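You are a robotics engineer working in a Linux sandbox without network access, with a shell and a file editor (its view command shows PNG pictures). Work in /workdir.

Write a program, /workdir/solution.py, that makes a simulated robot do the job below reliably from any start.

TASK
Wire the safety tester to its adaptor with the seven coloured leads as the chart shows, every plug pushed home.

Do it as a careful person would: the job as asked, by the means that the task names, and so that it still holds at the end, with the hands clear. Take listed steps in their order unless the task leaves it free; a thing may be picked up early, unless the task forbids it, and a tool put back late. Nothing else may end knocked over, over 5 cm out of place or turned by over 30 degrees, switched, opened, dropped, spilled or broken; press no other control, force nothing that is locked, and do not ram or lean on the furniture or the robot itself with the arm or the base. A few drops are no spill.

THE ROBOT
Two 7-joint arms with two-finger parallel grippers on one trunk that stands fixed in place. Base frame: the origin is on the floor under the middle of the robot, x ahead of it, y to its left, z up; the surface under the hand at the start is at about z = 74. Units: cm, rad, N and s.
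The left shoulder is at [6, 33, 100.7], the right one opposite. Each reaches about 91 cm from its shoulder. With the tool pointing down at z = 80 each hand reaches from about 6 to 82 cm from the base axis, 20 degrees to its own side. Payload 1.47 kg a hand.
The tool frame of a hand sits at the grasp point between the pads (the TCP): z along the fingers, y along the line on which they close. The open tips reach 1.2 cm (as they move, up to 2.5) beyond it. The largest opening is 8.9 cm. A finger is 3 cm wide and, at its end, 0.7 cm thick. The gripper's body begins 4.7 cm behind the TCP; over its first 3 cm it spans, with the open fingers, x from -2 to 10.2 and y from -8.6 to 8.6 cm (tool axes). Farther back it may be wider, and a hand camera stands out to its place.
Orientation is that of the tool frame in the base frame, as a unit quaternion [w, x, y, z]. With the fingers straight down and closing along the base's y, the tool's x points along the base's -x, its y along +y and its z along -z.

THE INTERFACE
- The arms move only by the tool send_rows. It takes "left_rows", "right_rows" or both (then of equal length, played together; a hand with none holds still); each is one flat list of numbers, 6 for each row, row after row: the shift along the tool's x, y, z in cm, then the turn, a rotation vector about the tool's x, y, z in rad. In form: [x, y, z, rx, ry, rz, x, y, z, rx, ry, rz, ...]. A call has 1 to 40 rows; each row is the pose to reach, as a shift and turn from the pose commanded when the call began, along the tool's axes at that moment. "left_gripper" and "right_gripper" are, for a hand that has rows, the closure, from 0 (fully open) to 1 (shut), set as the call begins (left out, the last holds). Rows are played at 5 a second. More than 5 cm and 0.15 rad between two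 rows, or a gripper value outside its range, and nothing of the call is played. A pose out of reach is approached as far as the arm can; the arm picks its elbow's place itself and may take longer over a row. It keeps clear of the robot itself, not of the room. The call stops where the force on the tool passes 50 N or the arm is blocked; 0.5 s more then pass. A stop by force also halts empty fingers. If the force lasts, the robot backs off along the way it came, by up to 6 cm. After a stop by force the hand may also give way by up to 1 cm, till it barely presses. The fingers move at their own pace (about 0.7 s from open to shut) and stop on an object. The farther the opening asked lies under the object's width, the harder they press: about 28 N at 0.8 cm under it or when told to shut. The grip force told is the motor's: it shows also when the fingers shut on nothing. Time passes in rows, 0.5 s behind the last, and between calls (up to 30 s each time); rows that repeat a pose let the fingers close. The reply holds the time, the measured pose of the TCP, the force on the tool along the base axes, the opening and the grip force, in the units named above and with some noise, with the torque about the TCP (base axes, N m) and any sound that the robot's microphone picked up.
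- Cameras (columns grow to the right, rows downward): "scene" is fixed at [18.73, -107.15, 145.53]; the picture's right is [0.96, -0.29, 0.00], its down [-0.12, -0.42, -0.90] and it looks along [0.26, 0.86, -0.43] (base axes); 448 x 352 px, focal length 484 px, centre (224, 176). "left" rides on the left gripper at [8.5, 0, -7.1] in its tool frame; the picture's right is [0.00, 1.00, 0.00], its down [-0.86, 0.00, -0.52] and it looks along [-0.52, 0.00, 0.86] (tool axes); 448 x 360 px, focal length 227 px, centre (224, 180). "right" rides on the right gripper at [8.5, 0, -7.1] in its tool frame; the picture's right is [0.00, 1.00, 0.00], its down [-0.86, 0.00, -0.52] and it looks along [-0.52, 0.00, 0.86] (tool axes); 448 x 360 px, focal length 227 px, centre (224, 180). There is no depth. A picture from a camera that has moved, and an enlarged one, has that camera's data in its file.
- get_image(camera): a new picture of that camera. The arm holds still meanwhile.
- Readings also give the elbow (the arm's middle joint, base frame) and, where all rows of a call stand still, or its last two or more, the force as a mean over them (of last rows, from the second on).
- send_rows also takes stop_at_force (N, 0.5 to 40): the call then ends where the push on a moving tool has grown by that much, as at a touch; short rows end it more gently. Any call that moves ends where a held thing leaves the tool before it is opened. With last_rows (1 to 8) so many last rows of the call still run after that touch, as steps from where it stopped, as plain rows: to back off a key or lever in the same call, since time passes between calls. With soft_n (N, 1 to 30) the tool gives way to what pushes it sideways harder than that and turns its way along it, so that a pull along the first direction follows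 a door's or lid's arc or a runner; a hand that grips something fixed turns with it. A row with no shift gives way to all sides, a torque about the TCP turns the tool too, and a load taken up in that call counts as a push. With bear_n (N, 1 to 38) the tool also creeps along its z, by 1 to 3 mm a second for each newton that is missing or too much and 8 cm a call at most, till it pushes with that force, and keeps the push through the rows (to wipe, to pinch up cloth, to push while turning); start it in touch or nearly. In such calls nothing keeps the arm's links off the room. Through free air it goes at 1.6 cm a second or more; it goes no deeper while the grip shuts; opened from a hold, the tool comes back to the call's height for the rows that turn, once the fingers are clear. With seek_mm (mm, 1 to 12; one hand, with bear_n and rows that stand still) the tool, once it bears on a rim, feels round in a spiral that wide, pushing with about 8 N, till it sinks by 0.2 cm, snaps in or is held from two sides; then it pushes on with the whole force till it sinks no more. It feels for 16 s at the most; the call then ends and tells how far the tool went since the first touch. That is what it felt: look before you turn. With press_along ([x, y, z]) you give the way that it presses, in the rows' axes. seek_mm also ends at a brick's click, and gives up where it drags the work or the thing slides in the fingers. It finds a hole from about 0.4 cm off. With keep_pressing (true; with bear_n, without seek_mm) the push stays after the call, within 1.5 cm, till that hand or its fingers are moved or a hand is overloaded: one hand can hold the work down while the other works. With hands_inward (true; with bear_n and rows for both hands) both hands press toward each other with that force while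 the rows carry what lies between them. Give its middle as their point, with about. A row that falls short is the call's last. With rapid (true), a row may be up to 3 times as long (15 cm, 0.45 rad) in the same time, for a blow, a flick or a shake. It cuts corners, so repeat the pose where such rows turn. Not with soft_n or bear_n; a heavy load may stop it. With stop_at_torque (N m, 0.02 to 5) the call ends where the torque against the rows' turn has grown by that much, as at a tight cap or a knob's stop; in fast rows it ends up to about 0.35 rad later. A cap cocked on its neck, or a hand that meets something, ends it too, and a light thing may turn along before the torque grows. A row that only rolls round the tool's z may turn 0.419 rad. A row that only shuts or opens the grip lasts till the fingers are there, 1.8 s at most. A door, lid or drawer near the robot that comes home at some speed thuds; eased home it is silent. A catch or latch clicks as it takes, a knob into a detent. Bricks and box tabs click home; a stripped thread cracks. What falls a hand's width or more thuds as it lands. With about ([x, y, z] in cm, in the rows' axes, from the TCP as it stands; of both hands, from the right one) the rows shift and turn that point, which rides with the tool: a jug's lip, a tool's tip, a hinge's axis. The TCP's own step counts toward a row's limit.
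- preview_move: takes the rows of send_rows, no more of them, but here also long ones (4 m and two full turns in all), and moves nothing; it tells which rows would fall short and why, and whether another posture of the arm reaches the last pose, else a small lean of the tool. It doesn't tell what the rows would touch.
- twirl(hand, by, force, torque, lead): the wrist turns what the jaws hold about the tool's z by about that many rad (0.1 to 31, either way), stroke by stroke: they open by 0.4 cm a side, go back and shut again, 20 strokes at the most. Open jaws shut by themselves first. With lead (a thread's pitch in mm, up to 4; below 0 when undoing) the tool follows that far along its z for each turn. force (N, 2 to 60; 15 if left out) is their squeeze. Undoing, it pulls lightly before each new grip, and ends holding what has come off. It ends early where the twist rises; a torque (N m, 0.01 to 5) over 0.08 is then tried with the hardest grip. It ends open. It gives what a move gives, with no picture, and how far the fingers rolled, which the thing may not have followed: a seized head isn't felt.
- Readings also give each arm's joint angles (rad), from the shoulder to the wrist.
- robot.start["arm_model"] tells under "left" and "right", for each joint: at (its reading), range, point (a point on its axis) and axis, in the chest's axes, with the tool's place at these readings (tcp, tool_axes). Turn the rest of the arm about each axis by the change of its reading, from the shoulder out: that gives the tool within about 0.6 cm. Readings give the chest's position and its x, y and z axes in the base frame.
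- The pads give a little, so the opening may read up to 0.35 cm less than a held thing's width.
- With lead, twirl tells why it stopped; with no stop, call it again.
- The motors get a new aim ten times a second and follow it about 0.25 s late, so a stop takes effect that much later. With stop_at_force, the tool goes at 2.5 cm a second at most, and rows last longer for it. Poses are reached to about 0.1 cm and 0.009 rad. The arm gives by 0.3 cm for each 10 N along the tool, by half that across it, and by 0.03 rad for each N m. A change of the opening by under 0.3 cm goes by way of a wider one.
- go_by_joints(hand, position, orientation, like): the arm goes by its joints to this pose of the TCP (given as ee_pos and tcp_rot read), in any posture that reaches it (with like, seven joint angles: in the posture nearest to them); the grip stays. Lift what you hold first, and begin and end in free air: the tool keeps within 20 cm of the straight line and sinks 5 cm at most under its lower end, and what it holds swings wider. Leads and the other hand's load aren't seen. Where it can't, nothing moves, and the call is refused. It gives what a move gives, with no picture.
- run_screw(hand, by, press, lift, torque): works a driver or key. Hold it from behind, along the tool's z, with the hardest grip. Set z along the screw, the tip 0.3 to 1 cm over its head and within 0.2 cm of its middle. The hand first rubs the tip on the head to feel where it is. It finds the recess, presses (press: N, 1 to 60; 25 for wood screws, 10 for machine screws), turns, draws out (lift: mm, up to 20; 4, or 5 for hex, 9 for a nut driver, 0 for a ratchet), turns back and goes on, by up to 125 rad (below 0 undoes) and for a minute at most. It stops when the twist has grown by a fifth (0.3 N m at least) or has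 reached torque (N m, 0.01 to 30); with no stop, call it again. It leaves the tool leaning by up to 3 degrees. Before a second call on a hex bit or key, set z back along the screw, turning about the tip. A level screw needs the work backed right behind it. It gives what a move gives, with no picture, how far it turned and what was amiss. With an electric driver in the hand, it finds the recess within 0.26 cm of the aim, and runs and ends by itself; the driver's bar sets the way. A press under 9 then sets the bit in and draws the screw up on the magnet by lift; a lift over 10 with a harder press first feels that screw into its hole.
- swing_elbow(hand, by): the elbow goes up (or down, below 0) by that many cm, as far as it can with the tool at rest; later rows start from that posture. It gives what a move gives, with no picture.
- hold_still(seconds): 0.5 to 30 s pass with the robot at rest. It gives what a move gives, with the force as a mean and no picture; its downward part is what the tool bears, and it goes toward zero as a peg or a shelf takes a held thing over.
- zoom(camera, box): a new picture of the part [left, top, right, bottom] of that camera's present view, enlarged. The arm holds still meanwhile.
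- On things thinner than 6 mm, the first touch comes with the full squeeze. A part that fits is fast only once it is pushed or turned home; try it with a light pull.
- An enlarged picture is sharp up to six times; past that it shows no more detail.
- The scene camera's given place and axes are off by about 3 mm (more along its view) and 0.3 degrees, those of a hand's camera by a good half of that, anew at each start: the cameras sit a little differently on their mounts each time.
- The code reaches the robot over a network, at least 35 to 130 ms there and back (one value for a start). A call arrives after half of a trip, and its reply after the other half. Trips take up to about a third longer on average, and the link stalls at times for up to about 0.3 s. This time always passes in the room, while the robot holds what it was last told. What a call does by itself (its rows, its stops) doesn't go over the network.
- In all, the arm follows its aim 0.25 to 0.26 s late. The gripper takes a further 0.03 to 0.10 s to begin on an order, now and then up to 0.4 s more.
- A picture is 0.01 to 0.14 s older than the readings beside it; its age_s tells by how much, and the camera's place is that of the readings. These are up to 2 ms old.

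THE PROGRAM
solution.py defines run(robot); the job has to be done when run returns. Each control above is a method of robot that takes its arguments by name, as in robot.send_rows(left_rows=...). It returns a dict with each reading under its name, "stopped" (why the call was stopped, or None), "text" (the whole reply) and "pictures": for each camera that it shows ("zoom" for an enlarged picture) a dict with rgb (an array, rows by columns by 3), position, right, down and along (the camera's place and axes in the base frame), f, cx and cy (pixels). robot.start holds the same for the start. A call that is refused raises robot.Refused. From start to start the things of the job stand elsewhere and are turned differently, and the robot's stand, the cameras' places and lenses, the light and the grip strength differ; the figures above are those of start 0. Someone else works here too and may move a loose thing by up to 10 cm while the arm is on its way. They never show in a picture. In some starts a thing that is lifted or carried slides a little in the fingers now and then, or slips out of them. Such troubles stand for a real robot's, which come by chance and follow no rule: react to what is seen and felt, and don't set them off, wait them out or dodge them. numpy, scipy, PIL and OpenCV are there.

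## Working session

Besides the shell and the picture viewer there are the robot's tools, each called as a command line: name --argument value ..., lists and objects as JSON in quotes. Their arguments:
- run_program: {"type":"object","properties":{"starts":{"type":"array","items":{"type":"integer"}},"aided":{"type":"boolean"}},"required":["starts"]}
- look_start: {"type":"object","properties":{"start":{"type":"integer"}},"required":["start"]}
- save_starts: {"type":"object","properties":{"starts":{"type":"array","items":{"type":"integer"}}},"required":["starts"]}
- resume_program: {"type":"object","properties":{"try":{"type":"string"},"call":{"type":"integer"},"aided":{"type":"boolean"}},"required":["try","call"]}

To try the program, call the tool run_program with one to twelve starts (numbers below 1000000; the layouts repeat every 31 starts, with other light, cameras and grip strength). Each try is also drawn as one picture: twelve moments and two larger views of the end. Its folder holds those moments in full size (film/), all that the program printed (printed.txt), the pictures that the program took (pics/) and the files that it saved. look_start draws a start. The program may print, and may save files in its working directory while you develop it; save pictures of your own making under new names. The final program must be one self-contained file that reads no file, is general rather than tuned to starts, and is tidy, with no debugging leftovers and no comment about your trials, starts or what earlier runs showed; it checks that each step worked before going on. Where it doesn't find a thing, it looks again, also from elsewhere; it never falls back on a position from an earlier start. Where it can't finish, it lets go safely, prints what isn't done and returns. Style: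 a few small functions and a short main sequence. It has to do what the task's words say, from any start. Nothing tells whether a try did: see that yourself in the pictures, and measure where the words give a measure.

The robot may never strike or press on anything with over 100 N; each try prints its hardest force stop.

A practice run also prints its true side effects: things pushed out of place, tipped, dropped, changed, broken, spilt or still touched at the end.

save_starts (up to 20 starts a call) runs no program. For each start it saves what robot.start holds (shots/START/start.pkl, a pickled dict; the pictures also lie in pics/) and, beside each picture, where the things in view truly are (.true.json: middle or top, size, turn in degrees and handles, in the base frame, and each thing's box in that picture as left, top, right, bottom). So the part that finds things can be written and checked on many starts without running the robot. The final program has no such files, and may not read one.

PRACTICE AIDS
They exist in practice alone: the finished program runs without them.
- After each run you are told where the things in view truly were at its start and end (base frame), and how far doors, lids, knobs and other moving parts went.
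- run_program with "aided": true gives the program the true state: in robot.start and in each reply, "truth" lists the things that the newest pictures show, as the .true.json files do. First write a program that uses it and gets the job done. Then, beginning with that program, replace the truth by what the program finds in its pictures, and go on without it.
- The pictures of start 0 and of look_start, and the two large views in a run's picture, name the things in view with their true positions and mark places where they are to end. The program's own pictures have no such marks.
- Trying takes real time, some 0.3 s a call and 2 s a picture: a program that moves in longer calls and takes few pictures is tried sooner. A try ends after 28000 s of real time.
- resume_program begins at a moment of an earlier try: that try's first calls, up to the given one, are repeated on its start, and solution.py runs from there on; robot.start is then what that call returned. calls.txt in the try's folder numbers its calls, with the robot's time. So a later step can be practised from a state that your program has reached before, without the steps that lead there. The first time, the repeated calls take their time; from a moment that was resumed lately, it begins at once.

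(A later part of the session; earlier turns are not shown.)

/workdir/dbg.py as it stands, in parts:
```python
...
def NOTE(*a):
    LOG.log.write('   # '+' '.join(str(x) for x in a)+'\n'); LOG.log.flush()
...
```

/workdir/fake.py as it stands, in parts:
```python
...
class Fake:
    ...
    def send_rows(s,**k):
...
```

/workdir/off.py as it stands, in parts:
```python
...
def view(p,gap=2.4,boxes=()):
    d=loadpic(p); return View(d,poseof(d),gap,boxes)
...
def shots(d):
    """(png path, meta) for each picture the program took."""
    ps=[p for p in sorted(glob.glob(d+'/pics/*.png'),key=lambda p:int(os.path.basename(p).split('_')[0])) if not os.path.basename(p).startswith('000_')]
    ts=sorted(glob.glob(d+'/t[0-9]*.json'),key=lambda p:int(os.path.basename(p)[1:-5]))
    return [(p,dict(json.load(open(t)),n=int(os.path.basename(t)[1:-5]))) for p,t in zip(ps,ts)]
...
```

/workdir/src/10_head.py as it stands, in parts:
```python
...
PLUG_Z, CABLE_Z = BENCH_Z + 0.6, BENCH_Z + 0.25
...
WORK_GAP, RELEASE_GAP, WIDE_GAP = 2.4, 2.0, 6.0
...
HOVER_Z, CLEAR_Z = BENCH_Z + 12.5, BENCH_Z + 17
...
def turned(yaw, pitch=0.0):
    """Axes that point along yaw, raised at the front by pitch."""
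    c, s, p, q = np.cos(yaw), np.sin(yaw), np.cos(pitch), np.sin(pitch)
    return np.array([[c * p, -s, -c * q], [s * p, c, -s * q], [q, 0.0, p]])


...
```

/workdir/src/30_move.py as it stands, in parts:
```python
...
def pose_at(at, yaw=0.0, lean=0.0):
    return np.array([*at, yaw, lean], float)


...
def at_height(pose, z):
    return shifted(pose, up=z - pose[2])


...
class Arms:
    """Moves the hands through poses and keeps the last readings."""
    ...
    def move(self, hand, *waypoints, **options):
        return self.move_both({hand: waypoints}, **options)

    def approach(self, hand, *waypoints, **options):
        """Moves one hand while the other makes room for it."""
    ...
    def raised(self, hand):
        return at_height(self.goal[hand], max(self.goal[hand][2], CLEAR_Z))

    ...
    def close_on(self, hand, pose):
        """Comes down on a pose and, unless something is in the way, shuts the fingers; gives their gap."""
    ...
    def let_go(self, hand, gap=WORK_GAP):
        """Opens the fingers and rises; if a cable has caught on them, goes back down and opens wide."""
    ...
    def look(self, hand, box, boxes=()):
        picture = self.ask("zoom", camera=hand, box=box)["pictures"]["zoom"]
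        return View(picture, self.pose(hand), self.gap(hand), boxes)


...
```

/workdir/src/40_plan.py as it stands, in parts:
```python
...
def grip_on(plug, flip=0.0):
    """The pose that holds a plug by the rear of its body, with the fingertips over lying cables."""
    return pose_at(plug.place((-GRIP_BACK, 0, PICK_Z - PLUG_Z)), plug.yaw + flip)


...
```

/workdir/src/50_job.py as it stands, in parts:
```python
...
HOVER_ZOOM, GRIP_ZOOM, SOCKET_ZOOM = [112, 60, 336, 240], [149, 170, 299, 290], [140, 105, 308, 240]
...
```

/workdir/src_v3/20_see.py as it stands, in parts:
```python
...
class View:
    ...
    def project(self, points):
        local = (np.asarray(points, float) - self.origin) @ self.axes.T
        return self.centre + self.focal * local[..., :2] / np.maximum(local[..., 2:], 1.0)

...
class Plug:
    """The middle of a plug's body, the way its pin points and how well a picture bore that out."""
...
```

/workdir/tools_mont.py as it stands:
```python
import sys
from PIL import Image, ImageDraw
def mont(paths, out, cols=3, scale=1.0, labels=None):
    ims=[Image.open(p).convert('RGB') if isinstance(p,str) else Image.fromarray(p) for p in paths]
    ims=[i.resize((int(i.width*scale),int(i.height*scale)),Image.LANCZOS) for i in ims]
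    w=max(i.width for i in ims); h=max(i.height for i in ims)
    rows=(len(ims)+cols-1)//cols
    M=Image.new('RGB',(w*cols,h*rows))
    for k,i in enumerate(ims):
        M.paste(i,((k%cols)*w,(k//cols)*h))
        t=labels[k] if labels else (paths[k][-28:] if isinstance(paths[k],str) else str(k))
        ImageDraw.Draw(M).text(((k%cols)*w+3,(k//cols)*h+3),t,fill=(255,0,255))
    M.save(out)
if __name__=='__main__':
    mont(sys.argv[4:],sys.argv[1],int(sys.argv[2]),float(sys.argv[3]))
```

run_program --starts '[1,2,5,6,8,10,12,14,16,17,18,19]' --aided true

```text
start 1: the program ran to its end; ended at 1223 s after 648 calls; force stops 0; side effects: none; picture: runs/015_start1/film.png
truly, at the start (base frame, cm): brown test lead middle [46.5, -4.0, 74.2]; brown test plug middle [60.1, -4.6, 74.6], turned -104.0 degrees; brown test plug middle [58.9, -9.7, 74.6], turned -104.0 degrees; blue test lead middle [48.8, -38.0, 74.2]; blue test plug middle [62.4, -39.1, 74.6], turned -106.0 degrees; blue test plug middle [61.0, -44.1, 74.6], turned -106.0 degrees; green test lead middle [53.2, 21.7, 74.4]; green test plug middle [63.9, 30.3, 74.6], turned -63.0 degrees; green test plug middle [66.2, 25.6, 74.6], turned -62.0 degrees; red test lead middle [36.4, -23.4, 74.2]; red test plug middle [50.0, -22.8, 74.6], turned -96.0 degrees; red test plug middle [49.2, -28.1, 74.6], turned -98.0 degrees; black test lead middle [47.3, 20.2, 74.3]; black test plug middle [60.7, 19.9, 74.6], turned -97.0 degrees; black test plug middle [59.9, 14.8, 74.6], turned -100.0 degrees; yellow test lead middle [36.3, -19.4, 74.4]
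truly, at the end (base frame, cm): brown test lead middle [52.7, 0.7, 75.8]; brown test plug middle [63.6, 15.4, 78.5], turned -90.0 degrees; brown test plug middle [63.6, -14.2, 78.5], turned -91.0 degrees; blue test lead middle [51.4, 1.6, 76.0]; blue test plug middle [63.6, 12.6, 78.5], turned -89.0 degrees; blue test plug middle [63.6, -8.6, 78.5], turned -91.0 degrees; green test lead middle [54.6, -7.1, 78.1]; green test plug middle [63.6, 9.8, 78.5], turned 103.0 degrees; green test plug middle [63.6, -19.8, 78.5], turned 90.0 degrees; red test lead middle [51.1, -3.0, 75.9]; red test plug middle [63.6, 7.0, 78.5], turned -90.0 degrees; red test plug middle [63.6, -11.4, 78.5], turned -89.0 degrees; black test lead middle [53.2, -9.1, 76.6]; black test plug middle [63.6, 4.2, 78.5], turned -89.0 degrees; black test plug middle [63.6, -25.4, 78.5], turned -90.0 degrees; yellow test lead middle [51.1, -8.3, 75.8]
All fourteen plugs are home.

start 2: the program ran to its end; ended at 2271 s after 1519 calls; force stops 0; side effects: none; picture: runs/015_start2/film.png
truly, at the start (base frame, cm): brown test lead middle [39.0, -8.3, 74.3]; brown test plug middle [52.0, -6.7, 74.6], turned -102.0 degrees; brown test plug middle [52.6, -13.3, 74.6], turned -98.0 degrees; blue test lead middle [43.0, -41.5, 74.2]; blue test plug middle [56.3, -44.2, 74.6], turned -111.0 degrees; blue test plug middle [54.3, -49.0, 74.6], turned -113.0 degrees; green test lead middle [54.1, 15.3, 74.3]; green test plug middle [64.1, 24.4, 74.6], turned -59.0 degrees; green test plug middle [66.8, 20.0, 74.6], turned -58.0 degrees; red test lead middle [45.9, -37.2, 74.4]; red test plug middle [55.9, -28.0, 74.6], turned -58.0 degrees; red test plug middle [58.7, -32.4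, 74.6], turned -60.0 degrees; black test lead middle [45.1, 14.7, 74.3]; black test plug middle [58.5, 17.1, 74.6], turned -88.0 degrees; black test plug middle [58.5, 12.0, 74.6], turned -91.0 degrees; yellow test lead middle [45.8, -11.6, 74.2]
truly, at the end (base frame, cm): brown test lead middle [53.0, -4.7, 76.0]; brown test plug middle [63.5, 10.4, 78.5], turned -90.0 degrees; brown test plug middle [63.5, -19.2, 78.5], turned -90.0 degrees; blue test lead middle [52.4, -4.8, 76.6]; blue test plug middle [63.6, 7.6, 78.5], turned -90.0 degrees; blue test plug middle [63.6, -13.6, 78.5], turned -90.0 degrees; green test lead middle [52.7, -10.1, 76.8]; green test plug middle [63.6, -24.8, 78.5], turned 80.0 degrees; green test plug middle [61.3, 3.9, 74.6], turned 79.0 degrees; red test lead middle [51.2, -7.7, 75.9]; red test plug middle [63.3, 2.0, 78.5], turned -90.0 degrees; red test plug middle [63.6, -16.4, 78.5], turned -90.0 degrees; black test lead middle [53.9, -14.9, 77.2]; black test plug middle [63.6, -0.8, 78.5], turned -90.0 degrees; black test plug middle [63.6, -30.4, 78.5], turned -74.0 degrees; yellow test lead middle [51.5, -14.5, 75.9]
Not plugged in: green at the tester

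start 5: the program ran to its end; ended at 903 s after 516 calls; force stops 0; side effects: none; picture: runs/015_start5/film.png
truly, at the start (base frame, cm): brown test lead middle [45.9, -5.9, 74.2]; brown test plug middle [59.3, -3.6, 74.6], turned -92.0 degrees; brown test plug middle [59.2, -8.8, 74.6], turned -92.0 degrees; blue test lead middle [51.9, -50.4, 74.2]; blue test plug middle [61.6, -40.8, 74.6], turned -56.0 degrees; blue test plug middle [64.5, -45.2, 74.6], turned -56.0 degrees; green test lead middle [44.4, 17.7, 74.2]; green test plug middle [58.0, 17.8, 74.6], turned -101.0 degrees; green test plug middle [57.1, 12.6, 74.6], turned -101.0 degrees; red test lead middle [39.1, -29.9, 74.2]; red test plug middle [50.0, -21.8, 74.6], turned -64.0 degrees; red test plug middle [52.2, -26.5, 74.6], turned -64.0 degrees; black test lead middle [56.7, 25.9, 74.2]; black test plug middle [67.7, 33.9, 74.6], turned -65.0 degrees; black test plug middle [69.9, 29.2, 74.6], turned -65.0 degrees; yellow test lead middle [45.8, -16.8, 74.2]
truly, at the end (base frame, cm): brown test lead middle [52.7, 0.7, 76.0]; brown test plug middle [63.6, 15.4, 78.5], turned -90.0 degrees; brown test plug middle [63.6, -14.2, 78.5], turned -90.0 degrees; blue test lead middle [51.2, 1.7, 76.3]; blue test plug middle [63.6, 12.6, 78.5], turned -90.0 degrees; blue test plug middle [63.6, -8.6, 78.5], turned -90.0 degrees; green test lead middle [52.6, -4.9, 76.6]; green test plug middle [63.6, 9.8, 78.5], turned -90.0 degrees; green test plug middle [63.6, -19.8, 78.5], turned -90.0 degrees; red test lead middle [51.1, -3.4, 76.0]; red test plug middle [63.6, 7.0, 78.5], turned -90.0 degrees; red test plug middle [63.6, -11.4, 78.5], turned -90.0 degrees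; black test lead middle [52.7, -10.0, 76.6]; black test plug middle [63.6, 4.2, 78.5], turned -90.0 degrees; black test plug middle [63.6, -25.4, 78.5], turned 89.0 degrees; yellow test lead middle [51.3, -6.3, 75.9]
All fourteen plugs are home.

start 6: the program ran to its end; ended at 1206 s after 732 calls; force stops 0; side effects: none; picture: runs/015_start6/film.png
truly, at the start (base frame, cm): brown test lead middle [44.9, -14.3, 74.2]; brown test plug middle [56.9, -7.6, 74.6], turned -56.0 degrees; brown test plug middle [57.9, -12.7, 74.6], turned -71.0 degrees; blue test lead middle [54.4, -42.5, 74.3]; blue test plug middle [67.4, -46.7, 74.6], turned -119.0 degrees; blue test plug middle [64.8, -51.3, 74.6], turned -119.0 degrees; green test lead middle [39.1, 6.9, 74.2]; green test plug middle [51.6, 12.3, 74.6], turned -77.0 degrees; green test plug middle [52.8, 7.2, 74.6], turned -78.0 degrees; red test lead middle [44.7, -37.3, 74.2]; red test plug middle [57.6, -33.1, 74.6], turned -83.0 degrees; red test plug middle [58.3, -38.2, 74.6], turned -83.0 degrees; black test lead middle [51.5, 18.3, 74.2]; black test plug middle [61.7, 27.3, 74.6], turned -60.0 degrees; black test plug middle [64.3, 22.8, 74.6], turned -60.0 degrees; yellow test lead middle [45.5, -24.1, 74.2]
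truly, at the end (base frame, cm): brown test lead middle [52.8, -4.3, 75.9]; brown test plug middle [63.6, 10.4, 78.5], turned -90.0 degrees; brown test plug middle [63.6, -19.2, 78.5], turned -91.0 degrees; blue test lead middle [54.8, -2.2, 78.0]; blue test plug middle [63.6, 7.6, 78.5], turned -74.0 degrees; blue test plug middle [63.6, -13.6, 78.5], turned -90.0 degrees; green test lead middle [52.7, -10.0, 76.1]; green test plug middle [63.6, 4.8, 78.5], turned -90.0 degrees; green test plug middle [63.6, -24.8, 78.5], turned -90.0 degrees; red test lead middle [53.0, -4.0, 76.6]; red test plug middle [63.6, 2.0, 78.5], turned -89.0 degrees; red test plug middle [63.6, -16.4, 78.5], turned -89.0 degrees; black test lead middle [52.6, -15.7, 76.5]; black test plug middle [63.6, -0.8, 78.5], turned -90.0 degrees; black test plug middle [63.6, -30.4, 78.5], turned -89.0 degrees; yellow test lead middle [51.1, -12.7, 75.8]
All fourteen plugs are home.

start 8: the program ran to its end; ended at 1079 s after 638 calls; force stops 0; side effects: none; picture: runs/015_start8/film.png
truly, at the start (base frame, cm): brown test lead middle [40.0, -2.4, 74.3]; brown test plug middle [53.4, -0.1, 74.6], turned -92.0 degrees; brown test plug middle [53.2, -5.3, 74.6], turned -90.0 degrees; blue test lead middle [56.2, -38.0, 74.2]; blue test plug middle [69.8, -37.7, 74.6], turned -100.0 degrees; blue test plug middle [68.9, -42.9, 74.6], turned -100.0 degrees; green test lead middle [40.4, 16.6, 74.3]; green test plug middle [53.5, 19.8, 74.6], turned -77.0 degrees; green test plug middle [53.9, 14.8, 74.6], turned -86.0 degrees; red test lead middle [40.8, -33.6, 74.2]; red test plug middle [50.0, -23.5, 74.6], turned -53.0 degrees; red test plug middle [53.1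, -27.7, 74.6], turned -53.0 degrees; black test lead middle [40.6, 22.0, 74.3]; black test plug middle [51.4, 31.1, 74.6], turned -63.0 degrees; black test plug middle [52.9, 26.1, 74.6], turned -60.0 degrees; yellow test lead middle [45.6, -7.1, 74.2]
truly, at the end (base frame, cm): brown test lead middle [52.8, 0.6, 75.7]; brown test plug middle [63.6, 15.4, 78.5], turned -90.0 degrees; brown test plug middle [63.6, -14.2, 78.4], turned -90.0 degrees; blue test lead middle [51.3, 1.5, 76.5]; blue test plug middle [63.6, 12.6, 78.5], turned -89.0 degrees; blue test plug middle [63.6, -8.6, 78.5], turned -91.0 degrees; green test lead middle [56.5, -7.2, 77.3]; green test plug middle [63.6, 9.8, 78.5], turned -90.0 degrees; green test plug middle [63.6, -19.8, 78.5], turned -90.0 degrees; red test lead middle [51.0, -1.9, 76.0]; red test plug middle [63.6, 7.0, 78.5], turned -89.0 degrees; red test plug middle [63.6, -11.4, 78.5], turned -90.0 degrees; black test lead middle [56.9, -11.7, 78.3]; black test plug middle [63.6, 4.1, 78.5], turned -89.0 degrees; black test plug middle [63.6, -25.4, 78.5], turned -82.0 degrees; yellow test lead middle [51.2, -7.3, 75.7]
All fourteen plugs are home.

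start 10: the program ran to its end; ended at 1055 s after 587 calls; force stops 0; side effects: none; picture: runs/015_start10/film.png
truly, at the start (base frame, cm): brown test lead middle [41.1, 8.0, 74.3]; brown test plug middle [54.6, 7.5, 74.6], turned -101.0 degrees; brown test plug middle [53.6, 2.4, 74.6], turned -105.0 degrees; blue test lead middle [51.7, -31.8, 74.2]; blue test plug middle [64.9, -28.3, 74.6], turned -86.0 degrees; blue test plug middle [65.2, -33.5, 74.6], turned -86.0 degrees; green test lead middle [46.3, 21.3, 74.2]; green test plug middle [58.1, 28.3, 74.6], turned -71.0 degrees; green test plug middle [59.7, 23.3, 74.6], turned -73.0 degrees; red test lead middle [47.8, -17.5, 74.2]; red test plug middle [61.3, -19.3, 74.6], turned -109.0 degrees; red test plug middle [59.7, -24.2, 74.6], turned -109.0 degrees; black test lead middle [40.7, 39.2, 74.2]; black test plug middle [54.3, 39.3, 74.6], turned -100.0 degrees; black test plug middle [53.4, 34.2, 74.6], turned -100.0 degrees; yellow test lead middle [42.9, -6.9, 74.2]
truly, at the end (base frame, cm): brown test lead middle [52.8, 10.6, 75.9]; brown test plug middle [63.6, 25.4, 78.5], turned -90.0 degrees; brown test plug middle [63.6, -4.2, 78.5], turned -90.0 degrees; blue test lead middle [51.3, 11.5, 76.2]; blue test plug middle [63.6, 22.6, 78.5], turned -90.0 degrees; blue test plug middle [63.6, 1.4, 78.5], turned -90.0 degrees; green test lead middle [52.5, 5.0, 76.5]; green test plug middle [63.6, 19.8, 78.5], turned -90.0 degrees; green test plug middle [63.6, -9.8, 78.5], turned -90.0 degrees; red test lead middle [51.5, 7.7, 76.0]; red test plug middle [63.6, 17.0, 78.5], turned -90.0 degrees; red test plug middle [63.6, -1.4, 78.5], turned -91.0 degrees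; black test lead middle [52.5, -0.5, 76.6]; black test plug middle [63.6, 14.1, 78.5], turned -89.0 degrees; black test plug middle [63.6, -15.4, 78.5], turned -90.0 degrees; yellow test lead middle [51.1, 2.3, 75.9]
All fourteen plugs are home.

start 12: the program ran to its end; ended at 980 s after 588 calls; force stops 0; side effects: none; picture: runs/015_start12/film.png
truly, at the start (base frame, cm): brown test lead middle [41.1, -10.1, 74.3]; brown test plug middle [53.2, -3.6, 74.6], turned -73.0 degrees; brown test plug middle [54.6, -8.7, 74.6], turned -76.0 degrees; blue test lead middle [39.8, -42.5, 74.2]; blue test plug middle [52.2, -37.0, 74.6], turned -77.0 degrees; blue test plug middle [53.4, -42.0, 74.6], turned -77.0 degrees; green test lead middle [43.9, 21.2, 74.2]; green test plug middle [57.1, 18.0, 74.6], turned -115.0 degrees; green test plug middle [54.9, 13.2, 74.6], turned -115.0 degrees; red test lead middle [46.7, -21.1, 74.2]; red test plug middle [60.1, -23.7, 74.6], turned -113.0 degrees; red test plug middle [58.0, -28.4, 74.6], turned -113.0 degrees; black test lead middle [45.6, 36.3, 74.2]; black test plug middle [58.2, 31.0, 74.6], turned -124.0 degrees; black test plug middle [55.3, 26.7, 74.6], turned -124.0 degrees; yellow test lead middle [37.2, -18.5, 74.4]
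truly, at the end (base frame, cm): brown test lead middle [53.0, 0.3, 76.2]; brown test plug middle [63.6, 15.4, 78.5], turned -89.0 degrees; brown test plug middle [63.6, -14.2, 78.5], turned -90.0 degrees; blue test lead middle [51.2, 1.8, 76.5]; blue test plug middle [63.6, 12.6, 78.5], turned -90.0 degrees; blue test plug middle [63.6, -8.6, 78.5], turned -90.0 degrees; green test lead middle [53.4, -3.3, 76.5]; green test plug middle [63.6, 9.8, 78.5], turned -89.0 degrees; green test plug middle [63.6, -19.8, 78.5], turned -90.0 degrees; red test lead middle [51.3, -1.2, 77.2]; red test plug middle [63.6, 7.0, 78.5], turned -90.0 degrees; red test plug middle [63.6, -11.4, 78.5], turned 155.0 degrees; black test lead middle [54.1, -8.2, 76.6]; black test plug middle [63.6, 4.2, 78.5], turned -90.0 degrees; black test plug middle [63.6, -25.4, 78.5], turned -90.0 degrees; yellow test lead middle [51.8, -8.0, 76.9]
All fourteen plugs are home.

start 14: the program ran to its end; ended at 1432 s after 859 calls; force stops 0; side effects: none; picture: runs/015_start14/film.png
truly, at the start (base frame, cm): brown test lead middle [40.6, 3.6, 74.2]; brown test plug middle [54.2, 3.2, 74.6], turned -103.0 degrees; brown test plug middle [53.0, -1.9, 74.6], turned -103.0 degrees; blue test lead middle [43.9, -32.9, 74.2]; blue test plug middle [57.4, -34.3, 74.6], turned -107.0 degrees; blue test plug middle [55.9, -39.3, 74.6], turned -107.0 degrees; green test lead middle [39.3, 14.6, 74.3]; green test plug middle [51.0, 21.8, 74.6], turned -69.0 degrees; green test plug middle [52.6, 16.9, 74.6], turned -75.0 degrees; red test lead middle [40.9, -16.5, 74.4]; red test plug middle [53.4, -22.0, 74.6], turned -126.0 degrees; red test plug middle [50.4, -26.2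, 74.6], turned -126.0 degrees; black test lead middle [48.1, 35.5, 74.2]; black test plug middle [61.0, 31.0, 74.6], turned -120.0 degrees; black test plug middle [58.4, 26.5, 74.6], turned -120.0 degrees; yellow test lead middle [46.0, -11.9, 74.2]
truly, at the end (base frame, cm): brown test lead middle [52.7, 5.7, 76.0]; brown test plug middle [63.6, 20.4, 78.5], turned -90.0 degrees; brown test plug middle [63.6, -9.2, 78.5], turned -90.0 degrees; blue test lead middle [51.3, 6.1, 76.5]; blue test plug middle [63.6, 17.6, 78.5], turned -90.0 degrees; blue test plug middle [63.6, -3.6, 78.5], turned -90.0 degrees; green test lead middle [53.8, 0.7, 77.4]; green test plug middle [63.6, -14.9, 78.5], turned -89.0 degrees; green test plug middle [63.6, 14.8, 78.5], turned -89.0 degrees; red test lead middle [51.0, 2.2, 76.1]; red test plug middle [63.6, 12.0, 78.5], turned -90.0 degrees; red test plug middle [63.6, -6.5, 78.5], turned -89.0 degrees; black test lead middle [54.2, -5.4, 76.8]; black test plug middle [63.6, 9.2, 78.5], turned -90.0 degrees; black test plug middle [63.6, -20.4, 78.5], turned -68.0 degrees; yellow test lead middle [51.2, -3.0, 75.6]
All fourteen plugs are home.

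start 16: the program ran to its end; ended at 1316 s after 711 calls; force stops 0; side effects: none; picture: runs/015_start16/film.png
truly, at the start (base frame, cm): brown test lead middle [41.3, -10.0, 74.2]; brown test plug middle [54.5, -13.1, 74.6], turned -114.0 degrees; brown test plug middle [52.4, -17.8, 74.6], turned -114.0 degrees; blue test lead middle [33.7, -51.8, 74.2]; blue test plug middle [44.6, -43.7, 74.6], turned -64.0 degrees; blue test plug middle [46.8, -48.4, 74.6], turned -65.0 degrees; green test lead middle [44.1, 1.7, 74.4]; green test plug middle [56.8, 7.2, 74.6], turned -77.0 degrees; green test plug middle [57.5, 1.9, 74.6], turned -76.0 degrees; red test lead middle [46.7, -42.3, 74.2]; red test plug middle [58.4, -35.3, 74.6], turned -70.0 degrees; red test plug middle [60.2, -40.2, 74.6], turned -70.0 degrees; black test lead middle [35.8, 7.7, 74.2]; black test plug middle [48.8, 11.6, 74.6], turned -84.0 degrees; black test plug middle [49.3, 6.5, 74.6], turned -83.0 degrees; yellow test lead middle [37.5, -21.9, 74.2]
truly, at the end (base frame, cm): brown test lead middle [52.8, -9.3, 75.9]; brown test plug middle [63.6, 5.4, 78.5], turned -90.0 degrees; brown test plug middle [63.6, -24.2, 78.5], turned -90.0 degrees; blue test lead middle [51.6, -8.6, 76.5]; blue test plug middle [63.6, 2.6, 78.5], turned -90.0 degrees; blue test plug middle [63.6, -18.6, 78.5], turned -90.0 degrees; green test lead middle [54.7, -17.5, 77.3]; green test plug middle [63.6, -29.8, 78.5], turned -90.0 degrees; green test plug middle [63.6, -0.2, 78.5], turned 103.0 degrees; red test lead middle [51.4, -12.6, 75.9]; red test plug middle [63.6, -3.0, 78.5], turned -90.0 degrees; red test plug middle [63.6, -21.4, 78.5], turned -90.0 degrees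; black test lead middle [52.6, -20.5, 76.7]; black test plug middle [63.6, -5.8, 78.5], turned -90.0 degrees; black test plug middle [63.6, -35.4, 78.5], turned -89.0 degrees; yellow test lead middle [51.1, -17.6, 75.8]
All fourteen plugs are home.

start 17: the program ran to its end; ended at 1059 s after 586 calls; force stops 0; side effects: none; picture: runs/015_start17/film.png
truly, at the start (base frame, cm): brown test lead middle [46.9, -11.6, 74.3]; brown test plug middle [59.9, -7.9, 74.6], turned -77.0 degrees; brown test plug middle [60.4, -13.0, 74.6], turned -89.0 degrees; blue test lead middle [54.9, -41.0, 74.2]; blue test plug middle [68.4, -42.6, 74.6], turned -108.0 degrees; blue test plug middle [66.9, -47.5, 74.6], turned -108.0 degrees; green test lead middle [52.1, 19.1, 74.2]; green test plug middle [65.3, 15.8, 74.6], turned -115.0 degrees; green test plug middle [63.1, 11.1, 74.6], turned -115.0 degrees; red test lead middle [49.0, -27.0, 74.3]; red test plug middle [61.9, -29.3, 74.6], turned -110.0 degrees; red test plug middle [61.0, -34.5, 74.6], turned -111.0 degrees; black test lead middle [42.6, 26.4, 74.3]; black test plug middle [55.9, 23.7, 74.6], turned -113.0 degrees; black test plug middle [53.9, 18.9, 74.6], turned -113.0 degrees; yellow test lead middle [42.7, -18.5, 74.3]
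truly, at the end (base frame, cm): brown test lead middle [57.9, -4.4, 75.7]; brown test plug middle [68.6, 10.4, 78.5], turned -90.0 degrees; brown test plug middle [68.6, -19.2, 78.5], turned -91.0 degrees; blue test lead middle [56.4, -4.1, 76.3]; blue test plug middle [68.6, 7.6, 78.5], turned -90.0 degrees; blue test plug middle [68.6, -13.6, 78.5], turned -90.0 degrees; green test lead middle [57.7, -9.5, 76.1]; green test plug middle [68.6, 4.8, 78.5], turned -90.0 degrees; green test plug middle [68.6, -24.8, 78.5], turned -90.0 degrees; red test lead middle [57.7, -6.3, 76.3]; red test plug middle [68.6, 2.0, 78.5], turned 89.0 degrees; red test plug middle [68.6, -16.4, 78.5], turned -72.0 degrees; black test lead middle [58.0, -15.9, 76.2]; black test plug middle [68.6, -0.9, 78.5], turned -89.0 degrees; black test plug middle [68.6, -30.4, 78.5], turned -90.0 degrees; yellow test lead middle [59.1, -11.5, 76.1]
All fourteen plugs are home.

start 18: the program ran to its end; ended at 1260 s after 702 calls; force stops 0; side effects: none; picture: runs/015_start18/film.png
truly, at the start (base frame, cm): brown test lead middle [45.2, -4.7, 74.3]; brown test plug middle [58.9, -4.3, 74.6], turned -97.0 degrees; brown test plug middle [58.0, -9.1, 74.6], turned -100.0 degrees; blue test lead middle [62.7, -34.3, 74.2]; blue test plug middle [75.7, -38.5, 74.6], turned -119.0 degrees; blue test plug middle [73.1, -43.1, 74.6], turned -119.0 degrees; green test lead middle [48.5, 10.5, 74.2]; green test plug middle [58.8, 19.4, 74.6], turned -59.0 degrees; green test plug middle [61.4, 14.9, 74.6], turned -62.0 degrees; red test lead middle [35.9, -13.5, 74.0]; red test plug middle [49.1, -10.3, 74.6], turned -87.0 degrees; red test plug middle [49.3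, -15.5, 74.6], turned -87.0 degrees; black test lead middle [54.5, 24.4, 74.2]; black test plug middle [67.3, 28.8, 74.6], turned -82.0 degrees; black test plug middle [68.1, 23.7, 74.6], turned -82.0 degrees; yellow test lead middle [44.0, -14.6, 74.3]
truly, at the end (base frame, cm): brown test lead middle [57.8, 0.7, 75.8]; brown test plug middle [68.6, 15.4, 78.5], turned -90.0 degrees; brown test plug middle [68.6, -14.2, 78.5], turned -90.0 degrees; blue test lead middle [56.3, 1.4, 76.5]; blue test plug middle [68.6, 12.6, 78.5], turned -134.0 degrees; blue test plug middle [68.6, -8.6, 78.5], turned -91.0 degrees; green test lead middle [57.9, -5.3, 75.8]; green test plug middle [68.6, 9.8, 78.5], turned -90.0 degrees; green test plug middle [68.6, -19.8, 78.5], turned -91.0 degrees; red test lead middle [56.5, -1.7, 76.2]; red test plug middle [68.6, 7.0, 78.5], turned -90.0 degrees; red test plug middle [68.6, -11.4, 78.5], turned -90.0 degrees; black test lead middle [57.7, -10.5, 76.2]; black test plug middle [68.6, 4.2, 78.5], turned -90.0 degrees; black test plug middle [68.6, -25.4, 78.5], turned -90.0 degrees; yellow test lead middle [56.1, -8.9, 76.3]
All fourteen plugs are home.

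start 19: the program did not end by itself; ended at 109 s after 83 calls; force stops 0; side effects: the physics blew up; iron stand is still touched; clamp ring is still touched; clamp ring is still touched; picture: runs/015_start19/film.png
truly, at the start (base frame, cm): brown test lead middle [46.5, 0.2, 74.2]; brown test plug middle [59.3, 4.8, 74.6], turned -81.0 degrees; brown test plug middle [60.1, -0.4, 74.6], turned -81.0 degrees; blue test lead middle [47.6, -32.1, 74.2]; blue test plug middle [60.8, -28.8, 74.6], turned -87.0 degrees; blue test plug middle [61.1, -34.0, 74.6], turned -87.0 degrees; green test lead middle [43.4, 25.6, 74.3]; green test plug middle [56.9, 26.8, 74.6], turned -93.0 degrees; green test plug middle [56.5, 21.6, 74.6], turned -96.0 degrees; red test lead middle [44.3, -15.0, 74.2]; red test plug middle [57.3, -19.1, 74.6], turned -118.0 degrees; red test plug middle [54.8, -23.7, 74.6], turned -118.0 degrees; black test lead middle [40.7, 28.2, 74.3]; black test plug middle [51.9, 35.9, 74.6], turned -66.0 degrees; black test plug middle [53.8, 31.2, 74.6], turned -69.0 degrees; yellow test lead middle [45.4, -2.4, 74.2]
solution.py:437: RuntimeWarning: invalid value encountered in sqrt
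  return 7.6 + np.sqrt(63 ** 2 - (z - 76) ** 2)
```

```bash
cd /workdir; python3 brief.py 015_start19; tail -22 runs/015_start19/log.txt | cut -c1-330
```

```text
0/14 gre>L (56,27 0.0) for bro l lay(56,35 0.4)
1/30 gre>R (56,22 -0.1) for bro l lay(54,25 0.1)
2/46 whi>L (54,16 0.2) for bro l lay(48,26 0.8)
3/62 whi>R (55,11 0.1) for bro l lay(48,20 0.8)
4/77 yel>R (57,-10 -0.4) for bro r g6.31
068 zoom {'camera': 'left', 'box': [149, 170, 299, 290]} complete>step>fetch>take>inspect>ask
   # held own 0.90
069 t88.5 r125(2.5) complete>step>fetch>take>ask send n4  l [50.09, 10.55, 80.04] y0.16 F[0.0, 0.2, 0.4] g1.21 j [ 0.5  2.1 -2.5] 
070 t91.9 r133(8.1) e>step>fetch>lay_down>carry>approach>ask send n13  l [47.66, 19.59, 76.99] y0.83 F[-0.4, 0.4, 0.5] g1.21 j [ 0.5  2.4 -2.1] 
   # lay_down [47.57 19.77 76.9   0.84  0.  ] gap 1.21 True
071 t92.9 r134(1.3) complete>step>fetch>lay_down>let_go>ask send n1  l [47.64, 19.58, 76.98] y0.83 F[0.0, 0.9, -0.1] g2.39 j [ 0.5  2.4 -2.1] 
072 t99.0 r138(3.2) complete>step>fetch>lay_down>let_go>ask send n4 {'stop_at_force': 5} l [47.68, 19.67, 91.05] y0.83 F[-0.6, -0.3, -0.8] g2.39 j [ 0.5  2.3 -2. ] 
073 t101.1 r140(2.0) complete>step>survey>ask send n8  l [35.67, 20.69, 109.74] y-0.00 F[-1.0, 0.2, -0.2] g2.39 j [ 0.6  2.3 -2.6] | r [35.85, -21.05, 110.35] y-0.00 F[-0.2, 0.6, 0.2] g2.37 j [ 0.4  2.3 -2.7] 
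074 zoom {'camera': 'left', 'box': [15, 25, 240, 206]} complete>step>survey>ask
075 zoom {'camera': 'left', 'box': [208, 25, 433, 206]} complete>step>survey>ask
076 zoom {'camera': 'right', 'box': [15, 25, 240, 206]} complete>step>survey>ask
077 zoom {'camera': 'right', 'box': [208, 25, 433, 206]} complete>step>survey>ask
   # loose bro(59,5 0.1 m0.8) bro(60,-1 0.1 m0.8) blu(61,-29 0.0 m0.8) blu(61,-34 0.0 m0.8) gre(58,35 0.4 m0.9) gre(55,25 0.2 m0.8) red(55,-24 -0.5 m0.9) red(57,-19 -0.5 m0.8) bla(51,36 0.4 m0.8) bla(53,32 0.1 m0.8) yel(57,-10 -0.4 m0.9) yel(59,-5 -0.4 m0.8) whi(49,27 0.9 m0.8) whi(49,21 0.8 m0.7)
   # advance yellow right [ 56.73 -10.19  74.6 ] -0.39 ready False ('right', 0) ('left', 'right') stalls 0 fails 0 for brown tangled False
078 t104.6 r145(1.9) complete>step>fetch>hover>approach>ask send n8  r [55.55, -9.66, 86.57] y-0.39 F[0.5, 1.2, -0.7] g2.37 j [ 0.3  1.9 -2.3] 
079 zoom {'camera': 'right', 'box': [112, 60, 336, 240]} complete>step>fetch>hover>inspect>ask
   # close [ 56.5  -10.22  74.6 ] -0.41 m0.94 clutter 0.060 covered False crowded False
080 t106.0 r147(0.8) complete>step>fetch>take>close_on>ask send n3  r [55.46, -9.67, 79.53] y-0.41 F[0.5, 0.5, 0.3] g2.37 j [ 0.3  1.9 -2.2] 
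081 t107.6 r148(0.9) complete>step>fetch>take>close_on>ask send n1 {'stop_at_force': 5} r [55.46, -9.78, 76.93] y-0.41 F[-0.5, 0.4, 0.0] g2.37 j [ 0.3  1.9 -2.2] 
082 t108.3 r149(0.6) mplete>step>fetch>take>close_on>trim>ask send n1  r [55.29, -9.75, 76.85] y-0.41 F[0.4, 0.5, 0.2] g2.37 j [ 0.4  1.9 -2.2] 
083 t108.7 r150(1.2) complete>step>fetch>take>close_on>ask send n1  r [-126.2, 48.99, 165.95] y-0.00 F[2.7, -1.3, 11.6] g6.31 j [ 0.1  0.4 -0.5] ['stopped in row 1: the simulation cannot go on; the commanded pose is now the measured one']
   # close_on gap 6.31 [2.7, -1.3, 11.6]
```

View /workdir/runs/015_start19/film.png

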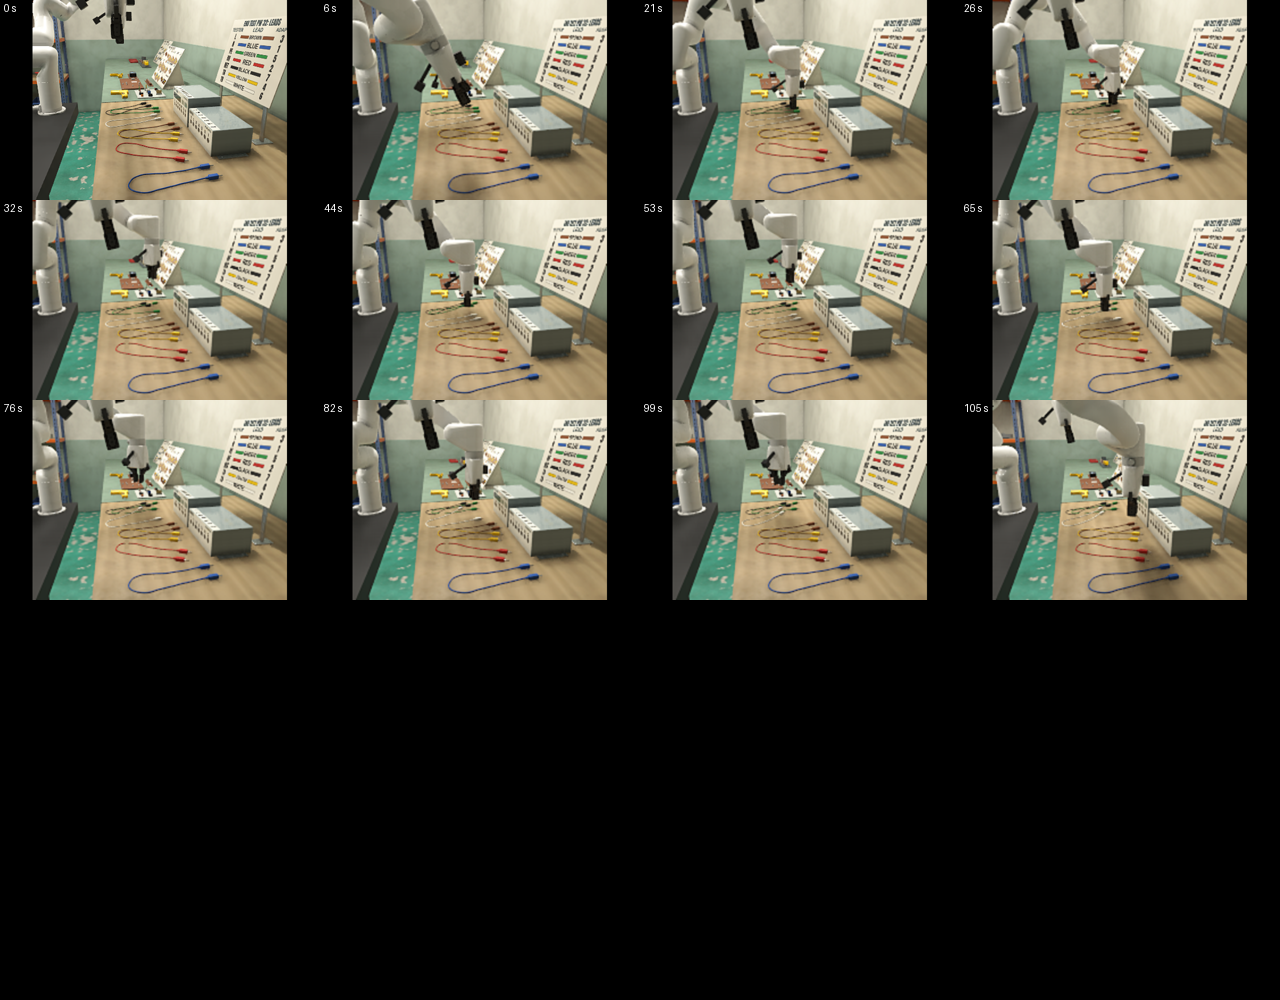

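```bash
cd /workdir && cat pics.py; ls runs/015_start19/pics | tail -4; python3 - <<'E'
from off import *
import json
p,m=shots('runs/015_start19')[-1]
v=view(p); im=cv2.resize(v.rgb.astype(np.uint8),None,fx=2,fy=2)
pose=np.array([55.29,-9.75,76.85,-0.41,0])
for s in (1,-1):
    c=pose[:3]+np.array([(-1.5,s*1.2,-2.6),(1.5,s*1.2,-2.6),(1.5,s*1.9,-2.6),(-1.5,s*1.9,-2.6)])@turned(pose[3]).T
    cv2.polylines(im,[((v.project(c)+.5)*2).astype(np.int32)],True,(255,0,255),1)
Image.fromarray(im).save('tmp/a.png')
for e in m['truth']:
    if 'yellow' in e['name'] or 'brown' in e['name'] or 'red' in e['name']: print({k:e[k] for k in e if k!='box'})
E
```

```text
"""python3 pics.py RUN why-suffix|n,n,n [labels] [max]"""
import sys
from off import *
from tools_mont import mont
out=[];lab=[]
for d in sys.argv[1].split(','):
  for p,m in shots('runs/'+d):
    if m['why'].endswith(sys.argv[2]) or str(m['n']) in sys.argv[2].split(','):
        v=view(p,m['gap'] or 2.4); out.append(v.rgb.astype(np.uint8)); lab.append('%d %s'%(m['n'],m['why'][-20:]))
        if len(sys.argv)>3 and sys.argv[3]=='1': out.append(labels(v)); lab.append('')
n=int(sys.argv[4]) if len(sys.argv)>4 else 48; out=out[:n]
cols=3 if len(out)<=6 else 4 if len(out)<=12 else 6 if len(out)<=24 else 8
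mont(out,'tmp/a.png',cols,min(1,1700/448/cols),lab)
091_zoom.json
091_zoom.png
094_zoom.json
094_zoom.png
{'name': 'brown test lead', 'centre': [46.5, 0.2, 74.2], 'corners': [[57.8, -0.7, 74.6], [57.0, 4.4, 74.6], [37.7, 1.4, 74.2], [38.7, -4.0, 74.2]], 'top_z': 74.6}
{'name': 'brown test plug', 'centre': [59.3, 4.8, 74.6], 'size': [1.2, 1.2, 5.0], 'yaw': -81.0, 'tilt': 90, 'foot_top_z': [74.0, 75.2]}
{'name': 'brown test plug', 'centre': [60.1, -0.4, 74.6], 'size': [1.2, 1.2, 5.0], 'yaw': -81.0, 'tilt': 90, 'foot_top_z': [74.0, 75.2]}
{'name': 'red test lead', 'centre': [44.3, -15.0, 74.2], 'corners': [[55.3, -18.0, 74.6], [37.9, -8.5, 74.2], [35.7, -13.2, 74.2], [52.8, -22.6, 74.6]], 'top_z': 74.6}
{'name': 'red test plug', 'centre': [57.3, -19.1, 74.6], 'size': [1.2, 1.2, 5.0], 'yaw': -118.0, 'tilt': 90, 'foot_top_z': [74.0, 75.2]}
{'name': 'red test plug', 'centre': [54.8, -23.7, 74.6], 'size': [1.2, 1.2, 5.0], 'yaw': -118.0, 'tilt': 90, 'foot_top_z': [74.0, 75.2]}
{'name': 'yellow test lead', 'centre': [45.4, -2.4, 74.2], 'corners': [[56.5, -4.5, 74.6], [38.6, 3.4, 74.2], [36.7, -0.9, 74.2], [54.4, -9.3, 74.6]], 'top_z': 74.6}
```

View /workdir/tmp/a.png

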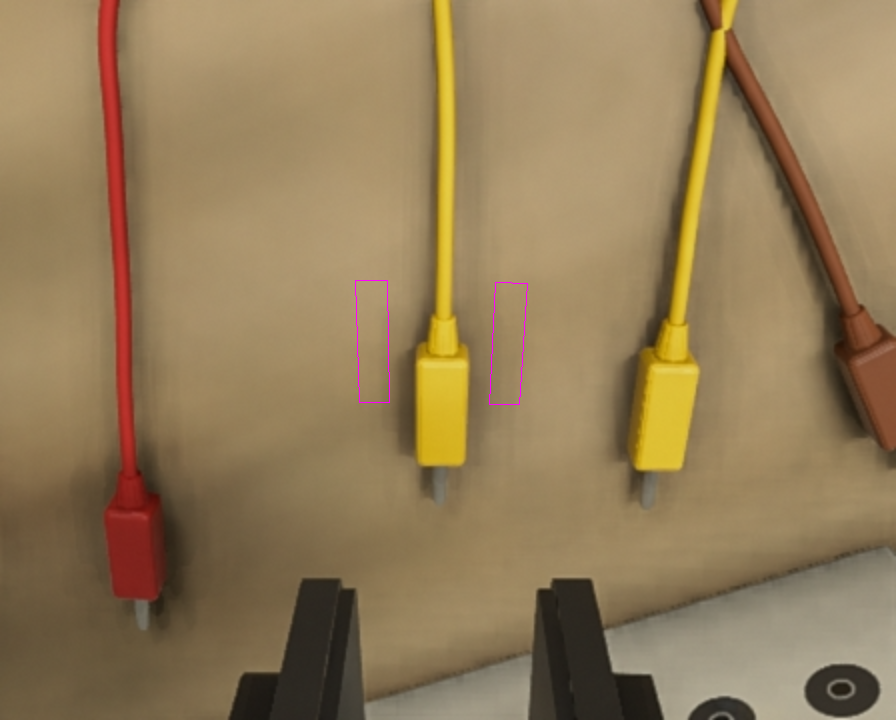

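```bash
cd /workdir && tail -4 runs/015_start19/calls.txt | cut -c1-300; cat > solution.py <<'E'
def run(robot):
    r=robot.send_rows(right_rows=[0]*6,right_gripper=1.0)
    print(r['right_finger_gap'],r['right_grip_force'],r['stopped'])
    r=robot.send_rows(right_rows=[0,0,-2,0,0,0,0,0,-5,0,0,0,0,0,-9,0,0,0])
    print(r['right_finger_gap'],r['right_grip_force'],r['stopped'])
E
```

```text
80 106.0 s send_rows
81 107.6 s send_rows
82 108.3 s send_rows
83 108.7 s send_rows
```

resume_program --try "015_start19" --call 82

```text
start 19: the program did not end by itself; ended at 109 s after 1 calls; force stops 0; side effects: the physics blew up; iron stand is still touched; clamp ring is still touched; clamp ring is still touched; picture: runs/016_start19/film.png
truly, at the start (base frame, cm): brown test lead middle [46.5, 0.2, 74.2]; brown test plug middle [59.3, 4.8, 74.6], turned -81.0 degrees; brown test plug middle [60.1, -0.4, 74.6], turned -81.0 degrees; blue test lead middle [47.6, -32.1, 74.2]; blue test plug middle [60.8, -28.8, 74.6], turned -87.0 degrees; blue test plug middle [61.1, -34.0, 74.6], turned -87.0 degrees; green test lead middle [43.4, 25.6, 74.3]; green test plug middle [56.9, 26.8, 74.6], turned -93.0 degrees; green test plug middle [56.5, 21.6, 74.6], turned -96.0 degrees; red test lead middle [44.3, -15.0, 74.2]; red test plug middle [57.3, -19.1, 74.6], turned -118.0 degrees; red test plug middle [54.8, -23.7, 74.6], turned -118.0 degrees; black test lead middle [40.7, 28.2, 74.3]; black test plug middle [51.9, 35.9, 74.6], turned -66.0 degrees; black test plug middle [53.8, 31.2, 74.6], turned -69.0 degrees; yellow test lead middle [45.4, -2.4, 74.2]
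6.31 2.3 stopped in row 1: the simulation cannot go on; the commanded pose is now the measured one
```

```bash
cd /workdir && cat > solution.py <<'E'
def run(robot):
    r=robot.hold_still(seconds=2)
    print('still',r['right_finger_gap'],r['right_grip_force'],r['stopped'])
    for g in (1.0,0.3):
        r=robot.send_rows(right_rows=[0]*6,right_gripper=1-g/8.9)
        print(g,r['clock'],r['right_finger_gap'],r['right_grip_force'],r['stopped'])
    r=robot.send_rows(right_rows=[0,0,-2,0,0,0,0,0,-5,0,0,0,0,0,-9,0,0,0])
    print(r['right_finger_gap'],r['right_grip_force'],r['stopped'])
    r=robot.send_rows(right_rows=[0,0,4,0,0,0,0,0,7,0,0,0,0,0,9,0,0,0])
    for k in range(8):
        r=robot.send_rows(right_rows=[0]*6,right_gripper=1-2.4/8.9)
        r=robot.send_rows(right_rows=[0]*6,right_gripper=1.0)
        print(k,r['clock'],r['right_finger_gap'],r['right_grip_force'],r['stopped'])
E
```

```text
(no output)
```

resume_program --try "015_start19" --call 82

```text
start 19: the program did not end by itself; ended at 111 s after 2 calls; force stops 0; side effects: the physics blew up; iron stand is still touched; clamp ring is still touched; clamp ring is still touched; st brown lead is still touched; st red lead is still touched; picture: runs/017_start19/film.png
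truly, at the start (base frame, cm): brown test lead middle [46.5, 0.2, 74.2]; brown test plug middle [59.3, 4.8, 74.6], turned -81.0 degrees; brown test plug middle [60.1, -0.4, 74.6], turned -81.0 degrees; blue test lead middle [47.6, -32.1, 74.2]; blue test plug middle [60.8, -28.8, 74.6], turned -87.0 degrees; blue test plug middle [61.1, -34.0, 74.6], turned -87.0 degrees; green test lead middle [43.4, 25.6, 74.3]; green test plug middle [56.9, 26.8, 74.6], turned -93.0 degrees; green test plug middle [56.5, 21.6, 74.6], turned -96.0 degrees; red test lead middle [44.3, -15.0, 74.2]; red test plug middle [57.3, -19.1, 74.6], turned -118.0 degrees; red test plug middle [54.8, -23.7, 74.6], turned -118.0 degrees; black test lead middle [40.7, 28.2, 74.3]; black test plug middle [51.9, 35.9, 74.6], turned -66.0 degrees; black test plug middle [53.8, 31.2, 74.6], turned -69.0 degrees; yellow test lead middle [45.4, -2.4, 74.2]
still 2.36 0.1 None
1.0 111.2 0.0 0.0 stopped in row 1: the simulation cannot go on; the commanded pose is now the measured one
```

```bash
cd /workdir && cat > exp.sh <<'E'
cd /workdir; (cat src/[0-9]*.py; echo; echo "def NOTE(*a): print('  #',*a)"; cat) > solution.py; python3 -c "import solution"
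E
sh exp.sh <<'E'
def run(robot):
    a=Arms(robot); h='right'
    a.move(h,a.raised(h))
    for name,at,yaw,lift in (('brown',(59.7,-0.45),0.15,0),('yellow2',(58.7,-5.4),-0.41,0),('yellow1',(56.5,-10.22),-0.41,0)):
        g=grip_on(Plug('x',(*at,PLUG_Z),yaw))
        a.approach(h,at_height(g,CLEAR_Z),at_height(g,HOVER_Z),gap=WORK_GAP)
        a.look(h,HOVER_ZOOM)
        print(name,a.close_on(h,g),a.reading['stopped'])
        a.let_go(h)
E
```

```text
(no output)
```

resume_program --try "015_start19" --call 82

```text
start 19: the program did not end by itself; ended at 118 s after 7 calls; force stops 0; side effects: the physics blew up; iron stand is still touched; clamp ring is still touched; clamp ring is still touched; st brown lead is still touched; st yellow lead is still touched; picture: runs/018_start19/film.png
truly, at the start (base frame, cm): brown test lead middle [46.5, 0.2, 74.2]; brown test plug middle [59.3, 4.8, 74.6], turned -81.0 degrees; brown test plug middle [60.1, -0.4, 74.6], turned -81.0 degrees; blue test lead middle [47.6, -32.1, 74.2]; blue test plug middle [60.8, -28.8, 74.6], turned -87.0 degrees; blue test plug middle [61.1, -34.0, 74.6], turned -87.0 degrees; green test lead middle [43.4, 25.6, 74.3]; green test plug middle [56.9, 26.8, 74.6], turned -93.0 degrees; green test plug middle [56.5, 21.6, 74.6], turned -96.0 degrees; red test lead middle [44.3, -15.0, 74.2]; red test plug middle [57.3, -19.1, 74.6], turned -118.0 degrees; red test plug middle [54.8, -23.7, 74.6], turned -118.0 degrees; black test lead middle [40.7, 28.2, 74.3]; black test plug middle [51.9, 35.9, 74.6], turned -66.0 degrees; black test plug middle [53.8, 31.2, 74.6], turned -69.0 degrees; yellow test lead middle [45.4, -2.4, 74.2]
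  # close_on gap 4.32 [23861.2, -197443.4, -109637.7]
brown 4.32 stopped in row 1: the simulation cannot go on; the commanded pose is now the measured one
solution.py:437: RuntimeWarning: invalid value encountered in sqrt
  return 7.6 + np.sqrt(63 ** 2 - (z - 76) ** 2)
```

```bash
cd /workdir && head -14 runs/015_start19/log.txt | cut -c1-150 | tail -7; sh exp.sh <<'E'
def run(robot):
    a=Arms(robot); h='right'
    a.move(h,a.raised(h))
    for name,at,yaw,lift in (('red',(57.0,-18.9),-0.49,0),('yellow1',(56.5,-10.22),-0.41,0),('brown',(59.7,-0.45),0.15,0),):
        g=grip_on(Plug('x',(*at,PLUG_Z),yaw))
        a.approach(h,at_height(g,CLEAR_Z),at_height(g,HOVER_Z),gap=WORK_GAP)
        if name=='yellow1':
            a.move(h,pose_at((52,-1,84),0)); a.look(h,[112,0,336,180]); a.move(h,pose_at((47,-4,84),0)); a.look(h,[112,0,336,180]); a.move(h,at_height(g,HOVER_Z))
        print(name,a.close_on(h,g),a.reading['stopped'])
        a.let_go(h)
E
```

```text
008 t7.9 r10(1.3) locate_boxes>approach>ask send n2  l [49.0, 18.16, 91.17] y-0.00 F[-0.3, 0.0, 0.1] g2.35 j [-0.2  2.7 -2. ] | r [48.55, -11.83, 90.1
009 zoom {'camera': 'right', 'box': [140, 105, 308, 240]} locate_boxes>ask
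010 t10.8 r13(2.3) complete>step>survey>ask send n7  l [36.02, 21.12, 110.06] y-0.01 F[-0.9, -0.1, 0.0] g2.35 j [ 0.5  2.3 -2.7] | r [35.84, -21.05, 1
011 zoom {'camera': 'left', 'box': [15, 25, 240, 206]} complete>step>survey>ask
012 zoom {'camera': 'left', 'box': [208, 25, 433, 206]} complete>step>survey>ask
013 zoom {'camera': 'right', 'box': [15, 25, 240, 206]} complete>step>survey>ask
014 zoom {'camera': 'right', 'box': [208, 25, 433, 206]} complete>step>survey>ask
```

resume_program --try "015_start19" --call 10

```text
start 19: the program did not end by itself; ended at 36 s after 18 calls; force stops 0; side effects: the physics blew up; iron stand is still touched; clamp ring is still touched; clamp ring is still touched; st brown lead is still touched; st yellow lead is still touched; picture: runs/019_start19/film.png
truly, at the start (base frame, cm): brown test lead middle [46.5, 0.2, 74.2]; brown test plug middle [59.3, 4.8, 74.6], turned -81.0 degrees; brown test plug middle [60.1, -0.4, 74.6], turned -81.0 degrees; blue test lead middle [47.6, -32.1, 74.2]; blue test plug middle [60.8, -28.8, 74.6], turned -87.0 degrees; blue test plug middle [61.1, -34.0, 74.6], turned -87.0 degrees; green test lead middle [43.4, 25.6, 74.3]; green test plug middle [56.9, 26.8, 74.6], turned -93.0 degrees; green test plug middle [56.5, 21.6, 74.6], turned -96.0 degrees; red test lead middle [44.3, -15.0, 74.2]; red test plug middle [57.3, -19.1, 74.6], turned -118.0 degrees; red test plug middle [54.8, -23.7, 74.6], turned -118.0 degrees; black test lead middle [40.7, 28.2, 74.3]; black test plug middle [51.9, 35.9, 74.6], turned -66.0 degrees; black test plug middle [53.8, 31.2, 74.6], turned -69.0 degrees; yellow test lead middle [45.4, -2.4, 74.2]
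  # close_on gap 1.18 [0.0, -0.3, 0.1]
red 1.18 None
  # close_on gap 6.87 [2.9, 0.1, 10.1]
yellow1 6.87 stopped in row 1: the simulation cannot go on; the commanded pose is now the measured one
solution.py:437: RuntimeWarning: invalid value encountered in sqrt
  return 7.6 + np.sqrt(63 ** 2 - (z - 76) ** 2)
```

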